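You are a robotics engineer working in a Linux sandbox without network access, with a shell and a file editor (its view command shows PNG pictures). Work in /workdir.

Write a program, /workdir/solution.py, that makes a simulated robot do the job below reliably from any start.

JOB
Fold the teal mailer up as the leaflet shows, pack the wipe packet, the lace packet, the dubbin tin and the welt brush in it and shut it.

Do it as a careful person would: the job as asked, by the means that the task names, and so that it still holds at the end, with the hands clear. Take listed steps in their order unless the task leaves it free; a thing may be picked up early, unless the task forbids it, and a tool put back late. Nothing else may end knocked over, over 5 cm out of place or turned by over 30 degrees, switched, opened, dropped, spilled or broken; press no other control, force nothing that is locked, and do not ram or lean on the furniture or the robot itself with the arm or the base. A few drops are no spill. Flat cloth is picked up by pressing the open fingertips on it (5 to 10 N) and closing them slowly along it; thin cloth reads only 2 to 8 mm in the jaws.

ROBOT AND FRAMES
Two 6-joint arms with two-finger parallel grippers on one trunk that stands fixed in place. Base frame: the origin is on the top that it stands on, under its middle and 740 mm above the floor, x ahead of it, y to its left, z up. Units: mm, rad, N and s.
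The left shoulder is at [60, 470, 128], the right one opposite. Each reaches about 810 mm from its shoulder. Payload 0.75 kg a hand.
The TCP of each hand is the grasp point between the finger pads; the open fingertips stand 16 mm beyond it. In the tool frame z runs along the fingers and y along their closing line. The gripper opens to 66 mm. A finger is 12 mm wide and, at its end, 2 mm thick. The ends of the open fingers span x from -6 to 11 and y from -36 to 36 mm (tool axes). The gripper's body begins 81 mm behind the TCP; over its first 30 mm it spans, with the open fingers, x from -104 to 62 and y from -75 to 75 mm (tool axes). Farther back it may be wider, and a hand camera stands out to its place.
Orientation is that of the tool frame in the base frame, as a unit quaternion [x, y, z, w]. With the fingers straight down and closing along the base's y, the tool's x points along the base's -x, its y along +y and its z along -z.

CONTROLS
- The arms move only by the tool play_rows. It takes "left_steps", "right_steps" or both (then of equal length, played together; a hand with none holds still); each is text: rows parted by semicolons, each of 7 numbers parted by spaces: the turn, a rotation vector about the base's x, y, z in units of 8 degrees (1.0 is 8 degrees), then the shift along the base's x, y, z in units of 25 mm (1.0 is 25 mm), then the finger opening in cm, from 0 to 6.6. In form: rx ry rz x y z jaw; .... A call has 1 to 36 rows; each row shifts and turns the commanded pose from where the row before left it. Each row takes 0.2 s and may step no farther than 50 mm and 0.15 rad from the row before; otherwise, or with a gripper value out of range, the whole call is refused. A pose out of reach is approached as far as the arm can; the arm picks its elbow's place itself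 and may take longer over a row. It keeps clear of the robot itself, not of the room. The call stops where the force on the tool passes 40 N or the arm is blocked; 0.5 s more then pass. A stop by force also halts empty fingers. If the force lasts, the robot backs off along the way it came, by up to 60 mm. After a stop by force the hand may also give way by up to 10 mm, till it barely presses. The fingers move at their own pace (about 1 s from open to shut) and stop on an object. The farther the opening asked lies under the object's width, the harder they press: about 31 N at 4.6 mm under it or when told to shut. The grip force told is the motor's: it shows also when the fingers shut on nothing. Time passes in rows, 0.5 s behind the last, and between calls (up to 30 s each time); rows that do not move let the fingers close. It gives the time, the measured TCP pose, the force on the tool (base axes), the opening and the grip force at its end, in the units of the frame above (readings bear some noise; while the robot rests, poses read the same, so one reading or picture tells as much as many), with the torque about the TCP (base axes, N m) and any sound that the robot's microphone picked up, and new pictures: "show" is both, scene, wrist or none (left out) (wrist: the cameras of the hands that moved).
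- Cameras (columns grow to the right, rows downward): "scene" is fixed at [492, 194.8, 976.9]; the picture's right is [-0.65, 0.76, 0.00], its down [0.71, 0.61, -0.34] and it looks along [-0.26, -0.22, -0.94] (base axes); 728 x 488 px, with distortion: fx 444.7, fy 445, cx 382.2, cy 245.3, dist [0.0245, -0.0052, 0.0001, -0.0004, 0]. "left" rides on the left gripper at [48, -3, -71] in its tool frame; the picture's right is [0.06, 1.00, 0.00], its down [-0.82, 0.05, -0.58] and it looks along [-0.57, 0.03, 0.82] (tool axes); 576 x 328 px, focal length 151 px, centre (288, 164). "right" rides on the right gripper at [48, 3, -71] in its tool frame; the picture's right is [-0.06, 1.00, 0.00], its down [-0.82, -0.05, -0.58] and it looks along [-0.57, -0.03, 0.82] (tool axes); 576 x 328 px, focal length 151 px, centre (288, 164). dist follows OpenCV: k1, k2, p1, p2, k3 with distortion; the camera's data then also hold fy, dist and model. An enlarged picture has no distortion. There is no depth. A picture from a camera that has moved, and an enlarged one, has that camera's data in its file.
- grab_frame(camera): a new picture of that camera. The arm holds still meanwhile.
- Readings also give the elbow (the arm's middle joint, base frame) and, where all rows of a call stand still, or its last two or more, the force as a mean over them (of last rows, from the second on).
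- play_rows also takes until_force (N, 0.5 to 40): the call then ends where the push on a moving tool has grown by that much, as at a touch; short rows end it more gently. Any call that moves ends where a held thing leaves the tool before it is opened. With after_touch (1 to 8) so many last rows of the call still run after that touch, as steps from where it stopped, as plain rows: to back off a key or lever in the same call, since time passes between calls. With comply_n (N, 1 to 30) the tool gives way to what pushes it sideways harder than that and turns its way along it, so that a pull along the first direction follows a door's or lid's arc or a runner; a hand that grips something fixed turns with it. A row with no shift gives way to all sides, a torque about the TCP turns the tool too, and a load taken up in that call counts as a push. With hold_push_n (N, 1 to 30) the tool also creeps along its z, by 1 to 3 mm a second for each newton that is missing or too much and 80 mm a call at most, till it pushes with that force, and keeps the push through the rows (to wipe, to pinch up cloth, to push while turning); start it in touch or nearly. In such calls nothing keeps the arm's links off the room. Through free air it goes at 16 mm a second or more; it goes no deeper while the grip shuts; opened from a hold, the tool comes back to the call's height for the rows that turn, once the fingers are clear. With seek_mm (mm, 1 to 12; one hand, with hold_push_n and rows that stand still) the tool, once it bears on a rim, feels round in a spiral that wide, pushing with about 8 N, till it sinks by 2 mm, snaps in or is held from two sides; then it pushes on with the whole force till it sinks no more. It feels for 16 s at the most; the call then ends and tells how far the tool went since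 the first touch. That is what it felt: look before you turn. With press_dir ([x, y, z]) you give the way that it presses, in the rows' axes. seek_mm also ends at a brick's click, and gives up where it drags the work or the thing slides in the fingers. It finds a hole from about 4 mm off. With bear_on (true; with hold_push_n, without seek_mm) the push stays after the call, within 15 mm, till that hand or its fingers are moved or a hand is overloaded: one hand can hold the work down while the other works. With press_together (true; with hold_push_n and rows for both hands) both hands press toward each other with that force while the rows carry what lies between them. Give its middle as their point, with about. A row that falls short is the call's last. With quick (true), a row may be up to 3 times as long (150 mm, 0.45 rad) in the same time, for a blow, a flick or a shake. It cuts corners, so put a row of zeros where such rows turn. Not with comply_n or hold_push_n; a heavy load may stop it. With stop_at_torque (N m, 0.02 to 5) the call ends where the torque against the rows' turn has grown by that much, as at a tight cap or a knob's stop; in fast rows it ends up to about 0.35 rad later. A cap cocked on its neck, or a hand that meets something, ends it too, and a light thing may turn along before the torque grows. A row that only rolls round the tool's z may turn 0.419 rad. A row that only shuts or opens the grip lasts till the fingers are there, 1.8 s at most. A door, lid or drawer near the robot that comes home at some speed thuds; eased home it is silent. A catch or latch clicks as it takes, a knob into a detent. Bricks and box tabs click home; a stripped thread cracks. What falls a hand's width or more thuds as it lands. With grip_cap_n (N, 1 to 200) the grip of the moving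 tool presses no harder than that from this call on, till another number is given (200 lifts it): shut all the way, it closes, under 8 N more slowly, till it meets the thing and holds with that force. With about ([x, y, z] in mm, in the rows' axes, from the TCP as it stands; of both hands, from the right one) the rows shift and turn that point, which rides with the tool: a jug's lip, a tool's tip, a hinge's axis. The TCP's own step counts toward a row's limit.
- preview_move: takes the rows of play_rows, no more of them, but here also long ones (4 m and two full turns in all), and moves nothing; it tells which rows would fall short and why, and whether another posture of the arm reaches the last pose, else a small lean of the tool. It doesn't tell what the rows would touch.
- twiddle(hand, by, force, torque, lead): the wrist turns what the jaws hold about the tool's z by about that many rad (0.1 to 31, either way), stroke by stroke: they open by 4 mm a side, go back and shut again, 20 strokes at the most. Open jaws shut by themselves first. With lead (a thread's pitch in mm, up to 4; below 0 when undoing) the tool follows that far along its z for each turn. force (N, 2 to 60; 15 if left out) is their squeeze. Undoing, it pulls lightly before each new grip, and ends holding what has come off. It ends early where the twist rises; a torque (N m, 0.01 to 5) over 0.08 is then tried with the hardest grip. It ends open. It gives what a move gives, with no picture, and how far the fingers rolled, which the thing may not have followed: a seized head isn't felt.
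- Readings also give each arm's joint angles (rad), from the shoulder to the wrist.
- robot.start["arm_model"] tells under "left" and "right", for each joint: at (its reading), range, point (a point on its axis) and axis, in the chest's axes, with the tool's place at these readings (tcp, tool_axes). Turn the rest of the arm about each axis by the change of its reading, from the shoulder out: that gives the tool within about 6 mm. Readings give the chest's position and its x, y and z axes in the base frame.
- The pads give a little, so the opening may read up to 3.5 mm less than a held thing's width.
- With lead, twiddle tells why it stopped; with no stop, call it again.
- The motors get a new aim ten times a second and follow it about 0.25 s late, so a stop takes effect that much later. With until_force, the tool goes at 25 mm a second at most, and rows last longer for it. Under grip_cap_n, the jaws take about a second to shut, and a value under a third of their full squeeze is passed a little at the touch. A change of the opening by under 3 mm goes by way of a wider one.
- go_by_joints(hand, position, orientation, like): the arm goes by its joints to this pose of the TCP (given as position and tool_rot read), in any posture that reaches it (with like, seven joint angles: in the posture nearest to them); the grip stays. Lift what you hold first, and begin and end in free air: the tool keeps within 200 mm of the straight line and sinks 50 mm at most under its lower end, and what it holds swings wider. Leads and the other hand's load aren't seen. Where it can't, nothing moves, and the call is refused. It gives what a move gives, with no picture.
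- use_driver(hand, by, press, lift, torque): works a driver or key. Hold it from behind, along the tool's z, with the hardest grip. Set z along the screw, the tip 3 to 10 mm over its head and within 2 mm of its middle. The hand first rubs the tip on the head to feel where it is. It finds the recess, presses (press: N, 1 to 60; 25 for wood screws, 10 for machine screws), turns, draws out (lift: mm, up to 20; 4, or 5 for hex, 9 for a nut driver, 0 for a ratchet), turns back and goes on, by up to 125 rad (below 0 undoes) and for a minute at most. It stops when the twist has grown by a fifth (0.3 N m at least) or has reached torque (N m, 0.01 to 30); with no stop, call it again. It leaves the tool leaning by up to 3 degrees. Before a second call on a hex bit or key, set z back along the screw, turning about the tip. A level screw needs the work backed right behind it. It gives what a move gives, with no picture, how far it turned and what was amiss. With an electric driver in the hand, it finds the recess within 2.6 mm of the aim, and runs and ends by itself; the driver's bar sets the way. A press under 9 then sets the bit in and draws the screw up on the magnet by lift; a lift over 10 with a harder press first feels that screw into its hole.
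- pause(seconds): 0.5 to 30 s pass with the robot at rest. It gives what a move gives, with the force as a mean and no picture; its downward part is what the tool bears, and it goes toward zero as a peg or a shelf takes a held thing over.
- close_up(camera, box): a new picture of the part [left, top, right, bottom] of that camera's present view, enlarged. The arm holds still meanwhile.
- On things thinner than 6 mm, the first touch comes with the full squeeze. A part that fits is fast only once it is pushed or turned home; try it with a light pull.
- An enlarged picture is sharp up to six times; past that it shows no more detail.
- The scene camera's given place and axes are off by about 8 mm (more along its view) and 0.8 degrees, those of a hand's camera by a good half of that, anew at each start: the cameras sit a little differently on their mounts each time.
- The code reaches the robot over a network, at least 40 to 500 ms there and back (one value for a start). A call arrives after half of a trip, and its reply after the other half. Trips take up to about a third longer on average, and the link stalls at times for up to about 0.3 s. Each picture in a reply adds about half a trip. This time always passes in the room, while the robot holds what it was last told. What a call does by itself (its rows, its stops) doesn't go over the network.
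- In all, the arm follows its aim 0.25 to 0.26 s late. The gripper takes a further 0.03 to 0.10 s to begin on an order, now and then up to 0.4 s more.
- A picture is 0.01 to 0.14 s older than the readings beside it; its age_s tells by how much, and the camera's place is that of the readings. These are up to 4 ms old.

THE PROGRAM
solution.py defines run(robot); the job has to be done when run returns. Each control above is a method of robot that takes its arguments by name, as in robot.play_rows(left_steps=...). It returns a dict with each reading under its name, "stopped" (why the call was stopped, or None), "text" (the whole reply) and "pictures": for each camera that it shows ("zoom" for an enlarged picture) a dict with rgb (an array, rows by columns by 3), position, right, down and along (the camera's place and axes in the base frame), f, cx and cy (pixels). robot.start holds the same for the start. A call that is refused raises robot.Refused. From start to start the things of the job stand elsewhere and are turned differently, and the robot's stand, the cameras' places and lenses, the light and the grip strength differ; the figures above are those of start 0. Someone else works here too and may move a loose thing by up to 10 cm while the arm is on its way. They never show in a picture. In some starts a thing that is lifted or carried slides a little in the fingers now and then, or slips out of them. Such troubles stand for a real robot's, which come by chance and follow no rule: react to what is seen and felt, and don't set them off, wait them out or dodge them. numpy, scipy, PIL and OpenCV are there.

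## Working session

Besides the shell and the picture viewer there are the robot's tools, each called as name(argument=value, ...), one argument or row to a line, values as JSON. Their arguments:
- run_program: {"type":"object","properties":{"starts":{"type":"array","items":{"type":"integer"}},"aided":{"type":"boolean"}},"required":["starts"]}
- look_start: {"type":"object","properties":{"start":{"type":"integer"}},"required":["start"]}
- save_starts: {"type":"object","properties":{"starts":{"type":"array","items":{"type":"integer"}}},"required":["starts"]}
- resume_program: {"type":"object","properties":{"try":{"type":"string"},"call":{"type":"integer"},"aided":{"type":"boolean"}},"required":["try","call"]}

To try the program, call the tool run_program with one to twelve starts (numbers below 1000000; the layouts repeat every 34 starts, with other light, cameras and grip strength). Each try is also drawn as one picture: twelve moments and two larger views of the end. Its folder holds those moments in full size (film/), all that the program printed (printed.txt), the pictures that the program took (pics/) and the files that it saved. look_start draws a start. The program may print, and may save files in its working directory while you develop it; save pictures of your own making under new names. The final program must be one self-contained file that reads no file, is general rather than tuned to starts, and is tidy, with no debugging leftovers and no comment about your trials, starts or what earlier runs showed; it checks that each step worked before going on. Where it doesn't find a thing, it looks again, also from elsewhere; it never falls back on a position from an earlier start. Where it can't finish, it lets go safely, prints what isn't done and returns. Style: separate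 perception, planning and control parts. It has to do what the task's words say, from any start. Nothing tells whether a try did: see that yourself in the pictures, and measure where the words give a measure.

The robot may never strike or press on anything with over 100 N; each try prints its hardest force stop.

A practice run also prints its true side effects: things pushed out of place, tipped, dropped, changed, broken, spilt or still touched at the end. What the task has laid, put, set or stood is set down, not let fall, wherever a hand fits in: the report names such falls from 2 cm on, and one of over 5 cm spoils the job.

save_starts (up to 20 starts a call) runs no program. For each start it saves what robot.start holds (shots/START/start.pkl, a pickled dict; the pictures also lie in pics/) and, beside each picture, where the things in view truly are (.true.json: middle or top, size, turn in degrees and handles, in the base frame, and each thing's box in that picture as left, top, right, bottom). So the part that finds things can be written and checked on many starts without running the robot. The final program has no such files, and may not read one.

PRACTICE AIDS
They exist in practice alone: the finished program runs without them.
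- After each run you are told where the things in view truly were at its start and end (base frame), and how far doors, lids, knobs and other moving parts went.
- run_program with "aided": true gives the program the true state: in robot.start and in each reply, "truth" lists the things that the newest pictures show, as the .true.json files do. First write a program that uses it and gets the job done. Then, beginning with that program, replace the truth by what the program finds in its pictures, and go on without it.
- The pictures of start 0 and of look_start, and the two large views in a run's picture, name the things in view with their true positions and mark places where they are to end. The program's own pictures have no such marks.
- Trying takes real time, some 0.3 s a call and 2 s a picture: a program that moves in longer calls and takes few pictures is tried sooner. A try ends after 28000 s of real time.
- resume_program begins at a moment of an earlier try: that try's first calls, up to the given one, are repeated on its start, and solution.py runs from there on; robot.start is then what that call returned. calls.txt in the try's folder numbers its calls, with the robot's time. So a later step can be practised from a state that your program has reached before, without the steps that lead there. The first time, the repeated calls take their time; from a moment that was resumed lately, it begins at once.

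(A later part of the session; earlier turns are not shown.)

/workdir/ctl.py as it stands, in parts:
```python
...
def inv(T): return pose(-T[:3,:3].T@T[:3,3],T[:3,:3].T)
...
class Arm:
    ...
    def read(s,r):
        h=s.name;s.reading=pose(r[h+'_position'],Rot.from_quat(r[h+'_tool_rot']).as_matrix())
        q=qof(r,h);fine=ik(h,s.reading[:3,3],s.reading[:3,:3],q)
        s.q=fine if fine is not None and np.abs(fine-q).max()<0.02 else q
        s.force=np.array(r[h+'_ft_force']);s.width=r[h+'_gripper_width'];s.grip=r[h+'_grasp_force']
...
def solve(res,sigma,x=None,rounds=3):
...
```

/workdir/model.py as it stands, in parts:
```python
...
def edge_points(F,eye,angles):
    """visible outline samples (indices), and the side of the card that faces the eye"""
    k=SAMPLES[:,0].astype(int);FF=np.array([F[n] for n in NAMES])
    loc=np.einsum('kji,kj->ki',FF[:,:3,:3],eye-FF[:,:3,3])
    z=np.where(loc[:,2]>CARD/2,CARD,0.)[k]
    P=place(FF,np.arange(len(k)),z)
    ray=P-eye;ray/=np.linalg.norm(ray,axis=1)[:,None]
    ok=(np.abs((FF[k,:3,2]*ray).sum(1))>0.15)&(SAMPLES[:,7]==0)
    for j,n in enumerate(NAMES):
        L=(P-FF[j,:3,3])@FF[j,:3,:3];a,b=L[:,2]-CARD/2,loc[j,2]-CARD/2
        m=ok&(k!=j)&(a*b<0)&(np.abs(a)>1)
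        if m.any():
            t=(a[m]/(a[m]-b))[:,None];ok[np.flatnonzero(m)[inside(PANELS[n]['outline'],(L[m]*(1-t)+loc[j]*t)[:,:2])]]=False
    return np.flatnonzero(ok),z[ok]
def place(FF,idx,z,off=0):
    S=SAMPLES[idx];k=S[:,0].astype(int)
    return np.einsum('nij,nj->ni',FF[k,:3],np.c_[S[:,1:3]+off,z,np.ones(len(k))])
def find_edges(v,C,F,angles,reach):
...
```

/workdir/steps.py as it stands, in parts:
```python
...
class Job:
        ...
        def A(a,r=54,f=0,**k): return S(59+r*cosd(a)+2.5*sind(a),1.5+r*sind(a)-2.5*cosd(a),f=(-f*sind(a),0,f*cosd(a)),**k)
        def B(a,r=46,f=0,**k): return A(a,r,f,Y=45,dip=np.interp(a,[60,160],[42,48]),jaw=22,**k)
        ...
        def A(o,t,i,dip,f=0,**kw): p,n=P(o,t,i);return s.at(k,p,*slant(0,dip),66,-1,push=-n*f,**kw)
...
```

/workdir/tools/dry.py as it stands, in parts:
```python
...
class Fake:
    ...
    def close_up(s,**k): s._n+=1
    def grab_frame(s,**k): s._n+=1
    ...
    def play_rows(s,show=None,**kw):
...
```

View /workdir/view/a.png

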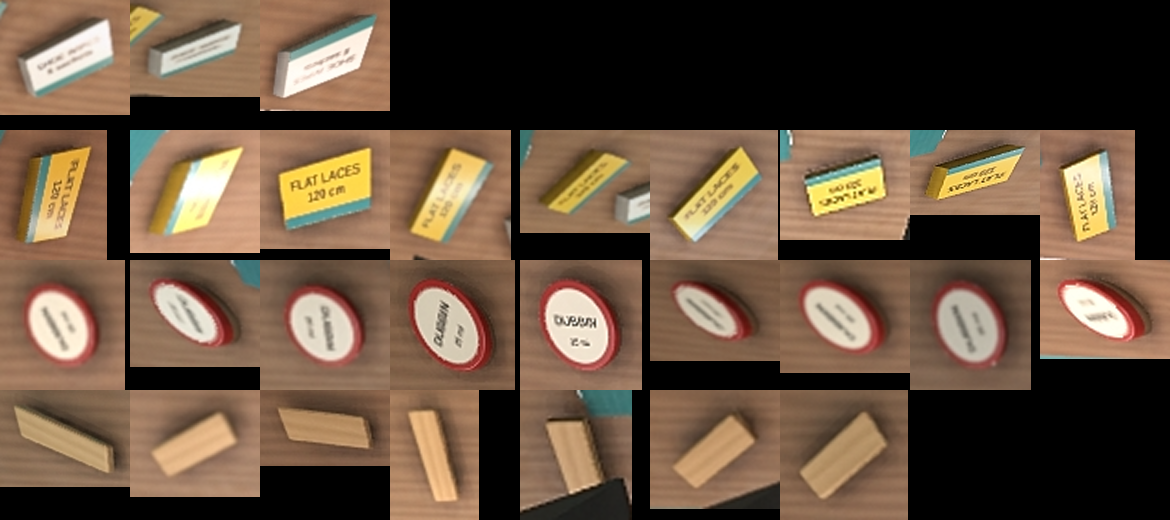

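```bash
cd /workdir && cat > src/1_geometry.py <<'EOF'
"""Fold a roll-end mailer from its flat blank, pack four things in it and shut it.

Parts: geometry, the mailer's model, perception, arm control, planning, and the job's steps.
Lengths are in mm, forces in N, crease angles in degrees, joint angles in rad.
"""
from dataclasses import dataclass, replace

import cv2
import numpy as np
from scipy.spatial.transform import Rotation

# ======================================================================================
# Geometry
# ======================================================================================

LEFT, RIGHT = 1, -1
SIDES = (LEFT, RIGHT)
HAND = {LEFT: "left", RIGHT: "right"}
EX, EY, UP = np.eye(3)


class Trouble(Exception):
    """A step did not go as planned; it may be tried again."""


def sind(angle):
    return np.sin(np.radians(angle))


def cosd(angle):
    return np.cos(np.radians(angle))


def unit(v):
    v = np.asarray(v, float)
    return v / np.maximum(np.linalg.norm(v, axis=-1, keepdims=True), 1e-9)


def turn(axis, angle):
    """The rotation by `angle` rad about a unit axis."""
    x, y, z = axis
    cross = np.array([[0, -z, y], [z, 0, -x], [-y, x, 0]])
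    return np.eye(3) + np.sin(angle) * cross + (1 - np.cos(angle)) * cross @ cross


def rotvec(R):
    return Rotation.from_matrix(R).as_rotvec()


def pose(p=(0, 0, 0), R=np.eye(3)):
    T = np.eye(4)
    T[:3, :3], T[:3, 3] = R, p
    return T


def hinged(point, axis, angle):
    """The motion that turns by `angle` rad about the line through `point`."""
    R = turn(axis, angle)
    return pose(point - R @ point, R)


def planar(x, y, yaw):
    return pose([x, y, 0], turn(UP, yaw))


def yaw_of(T):
    return np.arctan2(T[1, 0], T[0, 0])


def twist(x):
    return pose(x[:3], turn(unit(x[3:6]), np.linalg.norm(x[3:6])))


def inverse(T):
    return pose(-T[:3, :3].T @ T[:3, 3], T[:3, :3].T)


def put(T, points):
    return np.asarray(points, float) @ T[:3, :3].T + T[:3, 3]


def blend(A, B, t):
    """The pose at the fraction t of the straight way from A to B."""
    spin = rotvec(B[:3, :3] @ A[:3, :3].T)
    return pose(A[:3, 3] + (B[:3, 3] - A[:3, 3]) * t, turn(unit(spin), np.linalg.norm(spin) * t) @ A[:3, :3])


def frame(z, y):
    """Axes with the given z, and y as near to the given one as it can be."""
    z = unit(z)
    y = unit(y - z * np.dot(y, z))
    return np.c_[np.cross(y, z), y, z]


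def robust_step(residuals, x, sigma, scale, weight=1.0):
    """One Gauss-Newton step that discounts residuals beyond `scale`; x has a zero-mean prior of width sigma.

    Returns the new x, the residuals there and the covariance of x.
    """
    r = residuals(x)
    J = np.array([(residuals(x + 0.01 * e) - r) / 0.01 for e in np.diag(sigma)]).T.reshape(len(r), len(x))
    step = np.zeros(len(x))
    for width in scale * np.array([3, 3, 1, 1, 1, 1]):
        w = weight / (1 + ((r + J @ step) / width) ** 2)
        information = J.T @ (J * w[:, None]) + np.eye(len(x))
        step = -np.linalg.solve(information, J.T @ (w * r) + x / sigma)
    return x + step * sigma, r + J @ step, np.linalg.inv(information) * np.outer(sigma, sigma)


EOF
cat > src/2_model.py <<'EOF'
# ======================================================================================
# The mailer's model
#
# Its frame lies under the middle of its floor: X runs toward the front wall, Y to the
# robot's left. A name that ends in + or - is the panel on the +Y or -Y side.
# ======================================================================================

CARD = 3.0
FRONT, BACK, LID, TUCK = 59.0, -59.0, -120.4, -235.0  # X of the creases on the flat blank
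EAR, OUTER, TOP, INNER, WING = 95.0, 98.2, 159.4, 166.1, 87.6  # Y of the creases on the + side
SIGN = {LEFT: "+", RIGHT: "-"}


@dataclass
class Panel:
    parent: str
    pivot: np.ndarray
    axis: np.ndarray
    outline: np.ndarray


def cut_blank():
    panels = {}

    def add(name, parent, pivot, axis, outline):
        panels[name] = Panel(parent, np.array([*pivot, CARD / 2]), axis, np.array(outline, float))

    def add_whole(name, parent, x, axis, half):
        add(name, parent, (x, 0), axis, half + [(a, -b) for a, b in half[::-1]])

    notch = [(119.7 - 11 * sind(a), 11 * cosd(a)) for a in (0, 30, 60, 89)]
    add_whole("floor", "", 0, EY, [(FRONT, OUTER), (BACK, OUTER)])
    add_whole("front", "floor", FRONT, -EY, [(FRONT, EAR), (119.7, EAR)] + notch)
    add_whole("back", "floor", BACK, EY, [(BACK, EAR), (LID, EAR)])
    add_whole("lid", "back", LID, EY, [(LID, WING), (TUCK, WING)])
    add_whole("tuck", "lid", TUCK, EY, [(TUCK, 82.3), (-268, 82.3), (-279, 79.4), (-287, 71.3), (-290, 60.3)])

    def both_ends(half):
        return half + [(-a, b) for a, b in half[::-1]]

    ear = [(62.5, EAR), (118.2, EAR), (116, 124.8), (101.9, 149.4), (66.5, 149.4), (62.5, 145.4)]
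    inner = [(56.4, INNER), (53.3, 224.4), (42, 224.4), (40, 226), (22, 226), (20, 224.4)]
    wing = [(-123.3, WING), (-228, WING), (-210, 138.6), (-171.3, 138.6), (-149, 125.5), (-135, 113), (-126, 100)]
    for side, sign in SIGN.items():
        for name, parent, y, outline in (
            ("front ear", "front", EAR, ear),
            ("back ear", "back", EAR, [(-a, b) for a, b in ear]),
            ("outer", "floor", OUTER, both_ends([(FRONT, OUTER), (60.4, 104), (60.4, TOP)])),
            ("top", "outer" + sign, TOP, both_ends([(56.4, TOP), (56.4, INNER)])),
            ("inner", "top" + sign, INNER, both_ends(inner)),
            ("wing", "lid", WING, wing),
        ):
            add(name + sign, parent, (0, side * y), side * EX, [(a, side * b) for a, b in outline])
    return panels


PANELS = cut_blank()
INDEX = {name: i for i, name in enumerate(PANELS)}


def fold(angles):
    """The placement of each panel, in the order of PANELS, for the given crease angles."""
    placed = np.tile(np.eye(4), (len(PANELS), 1, 1))
    for i, (name, panel) in enumerate(PANELS.items()):
        if panel.parent:
            placed[i] = placed[INDEX[panel.parent]] @ hinged(panel.pivot, panel.axis, np.radians(angles.get(name, 0)))
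    return placed


def outside(name, angles, X, Y):
    """Where the blank's point (X, Y) lies on the outer face of a panel, and the normal that points away from it."""
    T = fold(angles)[INDEX[name]]
    return put(T, [X, Y, 0]), -T[:3, 2]


def carried_by(names):
    """Which panels move with the creases of the named ones."""
    moved = set(names)
    for name, panel in PANELS.items():
        if panel.parent in moved:
            moved.add(name)
    return np.array([name in moved for name in PANELS])


def draw_blank():
    """The flat blank at 2 pixels a mm, each pixel holding its panel's index, or -1."""
    chart = np.full((1300, 1300), -1, np.int16)
    for i, panel in enumerate(PANELS.values()):
        cv2.fillPoly(chart, [np.int32(np.round((panel.outline * 2 + 650) * 16))], i, shift=4)
    return chart


CHART = draw_blank()


def panel_at(xy):
    cell = np.clip(xy * 2 + 650.5, 0, 1299).astype(int)
    return CHART[cell[..., 1], cell[..., 0]]


@dataclass
class Samples:
    """Points along the panels' outlines, on the flat blank."""

    panel: np.ndarray
    xy: np.ndarray
    tangent: np.ndarray
    outward: np.ndarray
    crease: np.ndarray


def sample_outlines(step=4.0):
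    rows = []
    for i, panel in enumerate(PANELS.values()):
        corners, following = panel.outline, np.roll(panel.outline, -1, 0)
        winding = np.sign((corners[:, 0] * following[:, 1] - corners[:, 1] * following[:, 0]).sum())
        for a, b in zip(corners, following):
            count, tangent = int(np.linalg.norm(b - a) / step), unit(b - a)
            outward = winding * np.array([tangent[1], -tangent[0]])
            for xy in a + (b - a) * (np.arange(count)[:, None] + 0.5) / max(count, 1):
                neighbour = panel_at(xy + outward)
                if neighbour < i or neighbour < 0:  # a crease is sampled once, with the panel that it carries
                    rows.append([i, *xy, *tangent, 0, *outward, 0, neighbour >= 0])
    rows = np.array(rows)
    return Samples(rows[:, 0].astype(int), rows[:, 1:3], rows[:, 3:6], rows[:, 6:9], rows[:, 9] > 0)


SAMPLES = sample_outlines()


EOF
cat > src/3_perception.py <<'EOF'
# ======================================================================================
# Perception: pictures, and the mailer in them
# ======================================================================================

TEAL = 0.13  # (green - red) / (green + red) above which a pixel is taken for the card
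WOOD = -0.04  # and below which it is taken for the table


def tealness(rgb):
    return (rgb[..., 1] - rgb[..., 0]) / (rgb[..., 1] + rgb[..., 0] + 20)


def told_pose(picture):
    axes = np.c_[picture["right"], picture["down"], picture["along"]]
    return pose(picture["position"], Rotation.from_matrix(axes).as_matrix())


class View:
    """A picture, with its lens and its camera's pose in the base frame."""

    def __init__(self, picture, correction=np.eye(4)):
        self.image = cv2.GaussianBlur(picture["rgb"].astype(np.float32), (0, 0), 0.8)
        self.teal = tealness(self.image)
        self.size = np.array(self.teal.shape[::-1])
        self.f = picture["f"]
        self.focal = np.array([self.f, picture.get("fy", self.f)])
        self.centre = np.array([picture["cx"], picture["cy"]]) - 0.5
        self.distortion = picture.get("dist", (0, 0))
        self.pose = correction @ told_pose(picture)

    def project(self, points, camera=None):
        """The pixels and depths of points; `camera` is the camera's pose in their frame, if not the base frame."""
        camera = self.pose if camera is None else camera
        seen = (points - camera[:3, 3]) @ camera[:3, :3]
        xy = seen[..., :2] / np.maximum(seen[..., 2:], 1e-3)
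        r2 = np.minimum((xy**2).sum(-1, keepdims=True), 3)
        return xy * (1 + self.distortion[0] * r2 + self.distortion[1] * r2**2) * self.focal + self.centre, seen[..., 2]

    def shows(self, pixels, depths):
        return (depths > 20) & (pixels > 3).all(-1) & (pixels < self.size - 4).all(-1)


def look_up(image, pixels):
    """The image's values at a table of pixels; zero outside it."""
    return cv2.remap(image, pixels.astype(np.float32), None, cv2.INTER_LINEAR)


def card_distance(placed, eye, points):
    """For each panel and point, how far from the eye the line of sight meets that panel, in units of the point's own distance."""
    eyes = np.einsum("kji,kj->ki", placed[:, :3, :3], eye - placed[:, :3, 3])[:, None]
    rays = (points - eye) @ placed[:, :3, :3]
    own = np.arange(len(placed))[:, None]
    nearest = np.full(rays.shape[:2], np.inf)
    for face in (0.3, CARD - 0.3):
        t = (face - eyes[..., 2]) / np.where(rays[..., 2] == 0, 1e-9, rays[..., 2])
        met = (t > 0) & (panel_at(eyes[..., :2] + rays[..., :2] * t[..., None]) == own)
        nearest = np.minimum(nearest, np.where(met, t, np.inf))
    return nearest


class Edges:
    """Where a picture should change from the card's teal to the table or to the card's brown cut.

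    `margin` is how far, in mm, no other panel may lie beyond an edge against the table.
    """

    def __init__(self, view, camera, placed, margin=1.5, panels=None):
        eye = camera[:3, 3]
        chosen = np.flatnonzero(np.ones(len(SAMPLES.panel)) if panels is None else panels[SAMPLES.panel])
        self.panel, crease = SAMPLES.panel[chosen], SAMPLES.crease[chosen]
        axes = placed[self.panel, :3, :3]
        upper = ((eye - placed[self.panel, :3, 3]) * axes[:, :, 2]).sum(1) > CARD / 2
        self.local = np.c_[SAMPLES.xy[chosen], np.where(crease, CARD / 2, upper * CARD), np.ones(len(chosen))]
        points = self.place(placed)
        ray = unit(points - eye)
        tangent, outward = (np.einsum("nij,nj->ni", axes, v[chosen]) for v in (SAMPLES.tangent, SAMPLES.outward))
        across = unit(np.cross(ray, tangent))
        facing = (across * outward).sum(1)
        across *= np.where(facing < 0, -1, 1)[:, None]
        cut = np.maximum(0, -(outward * ray).sum(1)) * CARD * ~crease
        self.bulge = crease * CARD / 2

        distance = np.linalg.norm(points - eye, axis=1)
        met = card_distance(placed, eye, points + across * (self.bulge - 0.6)[:, None])
        met[self.panel, np.arange(len(chosen))] = np.inf
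        visible = (1 - met.min(0)) * distance < 2.5
        clear = np.ones(len(chosen), bool)
        for gap in np.arange(1.5, margin + 0.1, 3):
            clear &= np.isinf(card_distance(placed, eye, points + across * (self.bulge + cut + gap)[:, None])).all(0)

        self.pixel, depth = view.project(points, camera)
        self.scale = view.f / np.maximum(depth, 1)  # pixels a mm
        along = view.project(points + tangent, camera)[0] - self.pixel
        self.normal = unit(np.c_[-along[:, 1], along[:, 0]])
        self.normal *= np.sign((self.normal * (view.project(points + across, camera)[0] - self.pixel)).sum(1))[:, None]
        self.clear = clear
        self.keep(visible & view.shows(self.pixel, depth) & (clear | (cut * self.scale > 1.2)))

    def keep(self, which):
        for name, value in vars(self).items():
            setattr(self, name, value[which])

    def place(self, placed):
        return np.einsum("nij,nj->ni", placed[self.panel, :3], self.local)

    def profiles(self, image, offsets):
        """The image across each edge, at offsets in pixels."""
        steps = offsets + (self.bulge * self.scale)[:, None]
        return look_up(image, self.pixel[:, None] + self.normal[:, None] * steps[..., None])

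    def match(self, view, reach):
        """Keep the edges that the picture shows within `reach` mm, and note where it does."""
        if not len(self.panel):
            self.found = self.pixel
            return
        limit = np.clip(reach * self.scale, 2.5, 70)[:, None]
        offsets = np.arange(-int(limit.max()) - 4, int(limit.max()) + 5)
        colours = self.profiles(view.image, offsets)
        teal, excess = tealness(colours), colours[..., 1] - colours[..., 0]

        def shifted(table, by):
            return np.roll(table, -by, 1)

        drop = shifted(excess, -1) - shifted(excess, 1)
        beyond = np.minimum.reduce([shifted(teal, by) for by in (1, 2, 3, 4)])
        good = (shifted(teal, -2) > TEAL) & (beyond < np.minimum(shifted(teal, -2) - 0.12, WOOD if reach > 2.6 else 0.15))
        good &= (drop >= shifted(drop, -1)) & (drop >= shifted(drop, 1)) & (drop > 4) & (np.abs(offsets) <= limit)
        merit = np.where(good, np.sqrt(np.abs(drop)) * (1.5 - np.abs(offsets) / limit), 0)
        rows, best = np.arange(len(merit)), np.clip(merit.argmax(1), 1, len(offsets) - 2)
        before, peak, after = (drop[rows, best + by] for by in (-1, 0, 1))
        fraction = np.clip((before - after) / np.minimum(2 * (before - 2 * peak + after), -1e-6), -0.5, 0.5)
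        self.found = self.pixel + self.normal * (offsets[best] + fraction)[:, None]
        self.keep(merit[rows, best] > 0)

    def misfit(self, view, camera, placed):
        return ((view.project(self.place(placed), camera)[0] - self.found) * self.normal).sum(1) / self.scale

    def support(self, view):
        """How many of the edges the picture bears out, less those that it gainsays."""
        if not len(self.panel):
            return 0.0
        teal = self.profiles(view.teal, np.maximum(self.scale, 0.8)[:, None] * np.arange(-4, 4.1))
        inner, outer = teal[:, :5].max(1), teal[:, 3:].min(1)
        seen = (inner > TEAL) & (outer < np.minimum(inner - 0.12, 0.15)) & (teal[:, :5].argmax(1) <= teal[:, 3:].argmin(1) + 3)
        return float(seen.sum() - (inner < WOOD).sum() - 0.5 * (~seen & (outer > TEAL)).sum())


@dataclass
class Fit:
    x: np.ndarray
    covariance: np.ndarray
    inliers: int


def fit_model(views, state, sigma, reach):
    """Fit parameters, with a zero-mean prior of width sigma, to edges that lie up to `reach` mm off.

    state(x) gives the views' cameras in the mailer's frame, and the crease angles.
    """
    sigma = np.asarray(sigma, float)
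    x = np.zeros(len(sigma))
    for span in [r for r in (30, 25, 18, 12, 8, 5, 3, 2, 1.5) if r <= reach]:
        cameras, angles = state(x)
        edges = [Edges(view, camera, fold(angles), 5 if span > 2.6 else 1.5) for view, camera in zip(views, cameras)]
        for view, found in zip(views, edges):
            found.match(view, span)

        def residuals(x):
            cameras, angles = state(x)
            placed = fold(angles)
            return np.concatenate([e.misfit(v, c, placed) for v, c, e in zip(views, cameras, edges)])

        x, misfit, covariance = robust_step(residuals, x, sigma, span / 5, 0.25 / max(span / 5, 0.5) ** 2)
    return Fit(x, covariance, int((np.abs(misfit) < 0.7).sum()))


def fit_camera(view, place):
    """The view's camera pose as told by the flat blank at `place`, with the fit that it rests on."""
    camera = inverse(place) @ view.pose
    arm = np.linalg.norm(camera[:3, 3])
    about = pose([0, 0, min(arm, 150)])  # errors of the hand turn the camera about a point ahead of it

    def moved(x):
        return camera @ about @ twist(x) @ inverse(about)

    fit = fit_model([view], lambda x: ([moved(x)], {}), [14, 14, 14, 0.08, 0.08, 0.08], 30)
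    return place @ moved(fit.x), about, fit


class Mailer:
    """What is known of the mailer: its place on the table and its crease angles."""

    def __init__(self):
        self.place = planar(250, 0, 0)
        self.angles = {name: 0.0 for name in PANELS}

    def search(self, view, span, yaw_span):
        """Find the mailer in one view, up to `span` mm and `yaw_span` degrees from its supposed place."""
        placed = fold(self.angles)
        for step, yaw_step in ((12, 5), (4, 1.5)):
            camera = inverse(self.place) @ view.pose
            ground = np.stack(np.meshgrid(np.arange(-330, 170, 10), np.arange(-270, 271, 10), [1.5]), -1).reshape(-1, 3)
            met = card_distance(placed, camera[:3, 3], ground).min(0)
            on = np.isfinite(met)
            shape = on.reshape(55, 50).astype(np.uint8)
            around = (cv2.dilate(shape, np.ones((7, 7))) > shape).ravel()
            points = np.r_[camera[:3, 3] + (ground[on] - camera[:3, 3]) * met[on, None], ground[around]]
            weights = np.r_[np.ones(on.sum()), -np.ones(around.sum())]
            card = np.float32(view.teal > TEAL) - np.float32(view.teal < WOOD)
            offsets = np.arange(-span, span + 1, step)
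            shifts = np.stack(np.meshgrid(offsets, offsets, [0]), -1).reshape(-1, 3)
            options = []
            for yaw in yaw_of(self.place) + np.radians(np.arange(-yaw_span, yaw_span + 0.1, yaw_step)):
                turned = planar(*self.place[:2, 3], yaw)
                score = look_up(card, view.project(put(turned, points) + shifts[:, None])[0]) @ weights
                options.append((score.max(), pose(shifts[score.argmax()]) @ turned))
            score, self.place = max(options, key=lambda option: option[0])
            span, yaw_span = step, yaw_step
        return score / len(weights)

    def refine(self, views, reach, slack):
        """Fit the place, and the angles named in `slack` (with how many degrees each may be off)."""

        def state(x):
            angles = dict(self.angles, **{name: self.angles[name] + d for name, d in zip(slack, x[3:])})
            return [inverse(self.place @ planar(*x[:3])) @ view.pose for view in views], angles

        fit = fit_model(views, state, [10, 10, 0.08, *slack.values()], reach)
        self.angles = state(fit.x)[1]
        self.place = self.place @ planar(*fit.x[:3])
        return fit

    def choose(self, views, options):
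        """Adopt that one of the given sets of angles which the views bear out best; return how well they do."""
        panels = carried_by(options[0])
        scores = []
        for option in options:
            placed = fold(dict(self.angles, **option))
            scores.append(sum(Edges(v, inverse(self.place) @ v.pose, placed, panels=panels).support(v) for v in views))
        self.angles.update(options[int(np.argmax(scores))])
        return max(scores)


EOF
cat > src/5_control.py <<'EOF'
# ======================================================================================
# Control: the arms' kinematics, and moving their soft joints
# ======================================================================================

UPPER_ARM, FOREARM, WRIST, ELBOW_BEND = 305.85, 300.0, 199.7, 1.3748
FLANGE = np.array([[0, 0, 1.0], [0, 1, 0], [-1, 0, 0]])
LOWEST = np.array([-3.03, -1.79, 0.06, -3.03, -1.81, -3.03])
HIGHEST = np.array([3.03, 1.2, 3.08, 3.03, 2.18, 3.03])
EASY = np.array([0.9, 0.3, 1.2, 0, 1.6, 0])  # of an arm's postures, the one nearest to this is taken
STIFFNESS = np.array([45, 265, 227, 25, 70, 10.0])  # N m a rad
PLAY = np.array([3.5, 10.5, 8.5, 4, 4.5, 3]) / 1000  # how far friction holds each joint back
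TIP = np.array([0, 0, 16.0])  # the fingertips in the tool frame
# How far off the joints' zeros, the arm's foot and the camera's mount may be.
ERROR_SIGMA = np.r_[0.008, 0.01, 0.01, [0.03] * 3, [2] * 3, [0.01] * 3, 4, 4, 5, [0.008] * 3]


def shoulder(side):
    return np.array([60, 470 * side, 128.0])


def chain(side, q):
    """The tool's pose, and a point on each joint's axis with its direction."""
    waist = turn(UP, -side * q[0])
    elbow = shoulder(side) + waist @ turn(EY, q[1] - ELBOW_BEND) @ EX * UPPER_ARM
    forearm = waist @ turn(EY, q[1] + q[2] - np.pi / 2)
    wrist = elbow + forearm[:, 0] * FOREARM
    rolled = forearm @ turn(EX, -side * q[3])
    bent = rolled @ turn(EY, q[4])
    R = bent @ turn(EX, -side * q[5]) @ FLANGE
    points = np.array([shoulder(side), shoulder(side), elbow, wrist, wrist, wrist])
    axes = np.array([-side * UP, waist[:, 1], waist[:, 1], -side * forearm[:, 0], rolled[:, 1], -side * bent[:, 0]])
    return pose(wrist + R[:, 2] * WRIST, R), points, axes


def solve_joints(side, T, near):
    """The joint angles nearest to `near` that give the tool pose T, or None where it is too far."""
    wrist = T[:3, 3] - T[:3, 2] * WRIST - shoulder(side)
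    span = np.linalg.norm(wrist)
    if span > UPPER_ARM + FOREARM - 0.5:
        return None
    heading, rise = np.arctan2(wrist[1], wrist[0]), np.arctan2(wrist[2], np.hypot(*wrist[:2]))
    upper = rise + np.arccos((UPPER_ARM**2 + span**2 - FOREARM**2) / (2 * UPPER_ARM * span))
    lower = rise - np.arccos((FOREARM**2 + span**2 - UPPER_ARM**2) / (2 * FOREARM * span))
    W = (turn(UP, heading) @ turn(EY, -lower)).T @ T[:3, :3] @ FLANGE.T
    postures = []
    for s in (1, -1):
        roll, twirl = np.arctan2(s * W[1, 0], -s * W[2, 0]), np.arctan2(s * W[0, 1], s * W[0, 2])
        bend = s * np.arccos(np.clip(W[0, 0], -1, 1))
        q = np.array([-side * heading, ELBOW_BEND - upper, np.pi / 2 - ELBOW_BEND + upper - lower, -side * roll, bend, -side * twirl])
        q[[3, 5]] += 2 * np.pi * np.round((near - q)[[3, 5]] / (2 * np.pi))
        postures.append(q)
    return min(postures, key=lambda q: np.abs(q - near).sum())


def tool_at(tip, z, y, finger=0.0):
    """The tool pose that puts the point `finger` mm along y from between the fingertips at `tip`."""
    R = frame(z, y)
    return pose(np.asarray(tip, float) - R @ (TIP + finger * EY), R)


@dataclass
class Way:
    """One goal of a hand; what is None stays as it is."""

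    pose: np.ndarray = None
    jaw: float = None
    push: np.ndarray = (0, 0, 0)  # the force that the hand is to exert there
    finger: float = 0.0  # where along the tool's y that force acts
    speed: float = None
    swing: bool = False  # straight through the joints' angles, not through space
    rows: int = 0  # the least number of rows; if given, the jaws go gradually too


class Arm:
    """One arm: its readings, its calibration, and what it has been told."""

    def __init__(self, side, reply):
        self.side, self.name = side, HAND[side]
        self.errors = np.zeros(len(ERROR_SIGMA))
        self.read(reply)
        self.rest_here()
        self.jaw = min(self.width, 66)
        self.mount = inverse(self.reading) @ told_pose(reply["pictures"][self.name])

    def read(self, reply):
        self.reading = pose(reply[self.name + "_position"], Rotation.from_quat(reply[self.name + "_tool_rot"]).as_matrix())
        self.q = np.delete(np.array(reply[self.name + "_joint angles"], float), 2)
        finer = solve_joints(self.side, self.reading, self.q)
        if finer is not None and np.abs(finer - self.q).max() < 0.02:
            self.q = finer
        self.width = reply[self.name + "_gripper_width"]

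    def rest_here(self):
        """Take the measured pose for the commanded one, as the robot does after a stop."""
        self.command, self.goal = self.reading, self.true()
        self.aim = self.loaded = self.q
        self.lead, self.trim, self.push = np.zeros(6), np.zeros(6), np.zeros(4)
        self.adrift = True

    def foot(self, errors):
        origin = pose(shoulder(self.side) * [1, 1, 0])
        return origin @ twist(errors[6:12]) @ inverse(origin)

    def true(self, q=None, errors=None):
        """Where the tool truly is at these joint readings."""
        errors = self.errors if errors is None else errors
        return self.foot(errors) @ chain(self.side, (self.q if q is None else q) + errors[:6])[0]

    def camera(self, q=None, errors=None):
        errors = self.errors if errors is None else errors
        return self.true(q, errors) @ self.mount @ twist(errors[12:])

    def tip(self):
        return put(self.true(), TIP)

    def lag(self):
        return put(self.goal, TIP) - self.tip()

    def miss(self):
        tips = TIP + np.outer([0.5, -0.5], EY) * self.jaw
        return np.linalg.norm(put(self.true(), tips) - put(self.goal, tips), axis=1).max()

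    def posture(self, T, near=EASY):
        """The joint readings at which the tool truly has the pose T, or None."""
        q = solve_joints(self.side, inverse(self.foot(self.errors)) @ T, near)
        if q is not None:
            q = q - self.errors[:6]
            if (q > LOWEST).all() and (q < HIGHEST).all():
                return q
        return None

    def reach(self, T, near=EASY):
        q = self.posture(T, near)
        if q is None:
            raise Trouble(f"the {self.name} hand cannot reach {np.round(T[:3, 3])}")
        return q

    def path(self, start, q0, end, swing):
        """The joint angles as a function of the fraction of the way."""
        if swing:
            q1 = self.reach(end)
            return lambda t: q0 + (q1 - q0) * t
        guides = [q0]
        for t in np.arange(1, 9) / 8:
            guides.append(self.reach(blend(start, end, t), guides[-1]))
        return lambda t: self.reach(blend(start, end, t), guides[round(t * 8)])

    def command_for(self, q, push, jaw):
        """Command the pose at which the soft joints stand at q against gravity, friction and the push.

        Returns the step from the previous command, in the units of a row.
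        """
        T, points, axes = chain(self.side, q)
        loaded = q + np.cross(axes, put(T, TIP + push[3] * EY) - points) @ push[:3] / 1000 / STIFFNESS

        def leverage(arm):
            return -np.cross(axes, arm)[:, 2]

        sag = (leverage(points[3] - points) * [0, 22, 27, 0, 0, 0] + leverage(points[2] - points) * [0, 28, 0, 0, 0, 0]) / 1e6
        sag += leverage(T[:3, 2]) * [0, 3, 4, 9, 2, 0] / 1e3
        self.lead = np.clip(self.lead + (loaded - self.loaded) / 0.0015, -1, 1)
        before, self.command = self.command, chain(self.side, loaded - sag + self.trim + self.lead * PLAY)[0]
        self.aim, self.loaded, self.push, self.jaw, self.goal = q, loaded, push, jaw, self.true(q)
        spin = rotvec(self.command[:3, :3] @ before[:3, :3].T)
        return np.r_[np.degrees(spin) / 8, (self.command[:3, 3] - before[:3, 3]) / 25]


class Rig:
    """Both arms and the cameras."""

    def __init__(self, robot):
        self.robot = robot
        self.arm = {side: Arm(side, robot.start) for side in SIDES}
        self.lens = {name: View(picture) for name, picture in robot.start["pictures"].items()}
        self.scene_correction = np.eye(4)
        self.clicks = 0

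    def take(self, reply):
        for arm in self.arm.values():
            arm.read(reply)
        self.clicks += str(reply.get("heard", "")).count("click")
        return reply

    def view(self, side=None, points=None):
        """A picture by a hand's camera, or by the scene camera; if points are given, enlarged to just hold them."""
        name = HAND.get(side, "scene")
        lens = self.lens[name]
        camera = self.arm[side].camera() if side else self.scene_correction @ lens.pose
        if points is None:
            view = View(self.robot.grab_frame(camera=name)["pictures"][name], self.scene_correction)
        else:
            pixels = np.clip(lens.project(points, camera)[0], 0, lens.size)
            half = max(np.ptp(pixels, axis=0) / lens.size) / 2
            half = np.clip(half, 0.1, 0.48) * lens.size
            middle = np.clip((pixels.min(0) + pixels.max(0)) / 2, half, lens.size - half)
            box = [int(v) for v in np.r_[middle - half, middle + half]]
            view = View(self.robot.close_up(camera=name, box=box)["pictures"]["zoom"], self.scene_correction)
        if side:
            told = self.arm[side].reading @ self.arm[side].mount
            view.pose = camera @ inverse(told) @ inverse(self.scene_correction) @ view.pose
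        return view

    def anchor(self, side):
        """In free air: send the hand to its goal outright, so that later rows count from a known pose."""
        arm = self.arm[side]
        command, before = chain(side, arm.aim)[0], arm.q
        self.take(self.robot.go_by_joints(
            hand=arm.name,
            position=command[:3, 3].tolist(),
            orientation=Rotation.from_matrix(command[:3, :3]).as_quat().tolist(),
            like=np.insert(arm.aim, 2, 0).tolist(),
        ))
        arm.command, arm.loaded, arm.lead = command, arm.aim, np.sign(arm.aim - before)
        arm.trim, arm.adrift = np.zeros(6), False

    def move(self, ways, speed=150, spin=0.65, hold=0, **options):
        """Lead each hand through its list of ways, the lists in step; `hold` rows of rest follow."""
        last = {side: (self.arm[side].goal, self.arm[side].aim, self.arm[side].push, self.arm[side].jaw) for side in ways}
        rows = {side: [] for side in ways}
        for i in range(max(map(len, ways.values()))):
            legs, count = {}, 1
            for side, sequence in ways.items():
                way, arm = sequence[min(i, len(sequence) - 1)], self.arm[side]
                start, q0, push0, jaw0 = last[side]
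                end, jaw = start if way.pose is None else way.pose, jaw0 if way.jaw is None else way.jaw
                path, push = arm.path(start, q0, end, way.swing), np.r_[way.push, way.finger]
                if way.swing:
                    arm.trim = arm.trim * 0.4
                poses = [chain(side, path(t))[0] for t in np.linspace(0, 1, 9)]
                steps = [inverse(a) @ b for a, b in zip(poses, poses[1:])]
                seconds = 8 * max(max(np.linalg.norm(s[:3, 3]) / (way.speed or speed), np.linalg.norm(rotvec(s[:3, :3])) / spin) for s in steps)
                count = max(count, way.rows, int(np.ceil(seconds / 0.2 - 1e-6)))
                legs[side] = (path, push0, push, jaw0 if way.rows else jaw, jaw)
                last[side] = (end, path(1), push, jaw)
            for side, (path, push0, push, jaw0, jaw) in legs.items():
                rows[side] += [(path(t), push0 + (push - push0) * t, jaw0 + (jaw - jaw0) * t) for t in np.arange(1, count + 1) / count]
        self.play({side: r + r[-1:] * hold for side, r in rows.items()}, **options)

    def play(self, rows, **options):
        """Play rows of (joint angles, push, jaw opening); raises Trouble if the robot stops short."""
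        text = {side: [] for side in rows}
        for row in zip(*rows.values()):
            steps = {side: self.arm[side].command_for(*goal) for side, goal in zip(rows, row)}
            parts = 1 + int(max(max(np.linalg.norm(s[:3]) / 1.05, np.linalg.norm(s[3:]) / 1.95) for s in steps.values()))
            for side, step in steps.items():
                jaw = np.clip(self.arm[side].jaw / 10, 0, 6.6)
                text[side] += [" ".join(f"{v:.4f}" for v in (*step / parts, jaw))] * parts
        for first in range(0, max(map(len, text.values())), 36):
            call = {HAND[side] + "_steps": ";".join(lines[first:first + 36]) for side, lines in text.items()}
            reply = self.take(self.robot.play_rows(**call, **options, show="none"))
            short = [str(reply[key]) for key in reply if "out of reach" in key]
            if reply["stopped"] or short:
                for arm in self.arm.values():
                    arm.rest_here()
                raise Trouble(reply["stopped"] or short[0])

    def settle(self, sides, within=0.7):
        """In free air: work the joints through their friction until the fingertips stand where they should."""
        for _ in range(4):
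            off = [self.arm[side] for side in sides if self.arm[side].miss() > within]
            if not off:
                return
            for arm in off:
                error = arm.aim - arm.q
                far, along = np.abs(error) > 0.0007, arm.lead * np.sign(error) > 0.9
                arm.trim = arm.trim + np.clip(error, -0.015, 0.015) * far * np.where(along, 1, 0.3)
                arm.lead = np.where(far, np.sign(error), arm.lead)
            self.play({arm.side: [(arm.aim, arm.push, arm.jaw)] for arm in off})

    def follow(self, side, ways, within=3.0, tries=3, down=None):
        """Lead the fingertips through the ways against a load that is learnt from how far they trail.

        Only the arm's soft directions need that: round its waist, and upright unless `down` fixes that push.
        """
        arm = self.arm[side]
        for way in ways:
            for _ in range(tries):
                radial = (arm.tip() - shoulder(side)) * [1, 1, 0]
                sideways = np.cross(UP, unit(radial))
                give = radial @ radial / 1000 / STIFFNESS[0]  # mm a newton
                across = np.clip(arm.push[:3] @ sideways + arm.lag() @ sideways / give, -9, 9)
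                upward = np.clip(arm.push[2] + 0.7 * arm.lag()[2], -12, 12) if down is None else -down
                self.move({side: [replace(way, push=across * sideways + upward * UP, rows=2)]})
                if np.hypot(arm.lag() @ sideways, arm.lag()[2] * (down is None)) < within:
                    break


EOF
python3 - <<'EOF'
import json,glob
for f in sorted(glob.glob('/workdir/runs/057_start23/pics/*.json'))[-2:]: print(open(f).read()[:700])
print(open('/workdir/start0/pics/000_scene.json').read()[:600])
EOF
```

```text
{"position": [304.1, -121.9, 1047.6], "right": [0.1437, 0.9896, 0.0], "down": [0.9846, -0.143, -0.101], "along": [-0.0999, 0.0145, -0.9949], "f": 1166.9, "cx": 211.8, "cy": 207.0, "age_s": 0.05}
{"position": [304.1, -121.9, 1047.6], "right": [0.1437, 0.9896, 0.0], "down": [0.9846, -0.143, -0.101], "along": [-0.0999, 0.0145, -0.9949], "f": 1166.9, "cx": 211.8, "cy": 207.0, "age_s": 0.073}
{"position": [492.0, 194.8, 976.9], "right": [-0.6524, 0.7579, 0.0], "down": [0.7128, 0.6135, -0.3399], "along": [-0.2576, -0.2217, -0.9405], "f": 444.7, "cx": 382.2, "cy": 245.3, "fy": 445.0, "dist": [0.0245, -0.0052, 0.0001, -0.0004, 0], "model": "radial", "age_s": 0.086}
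```

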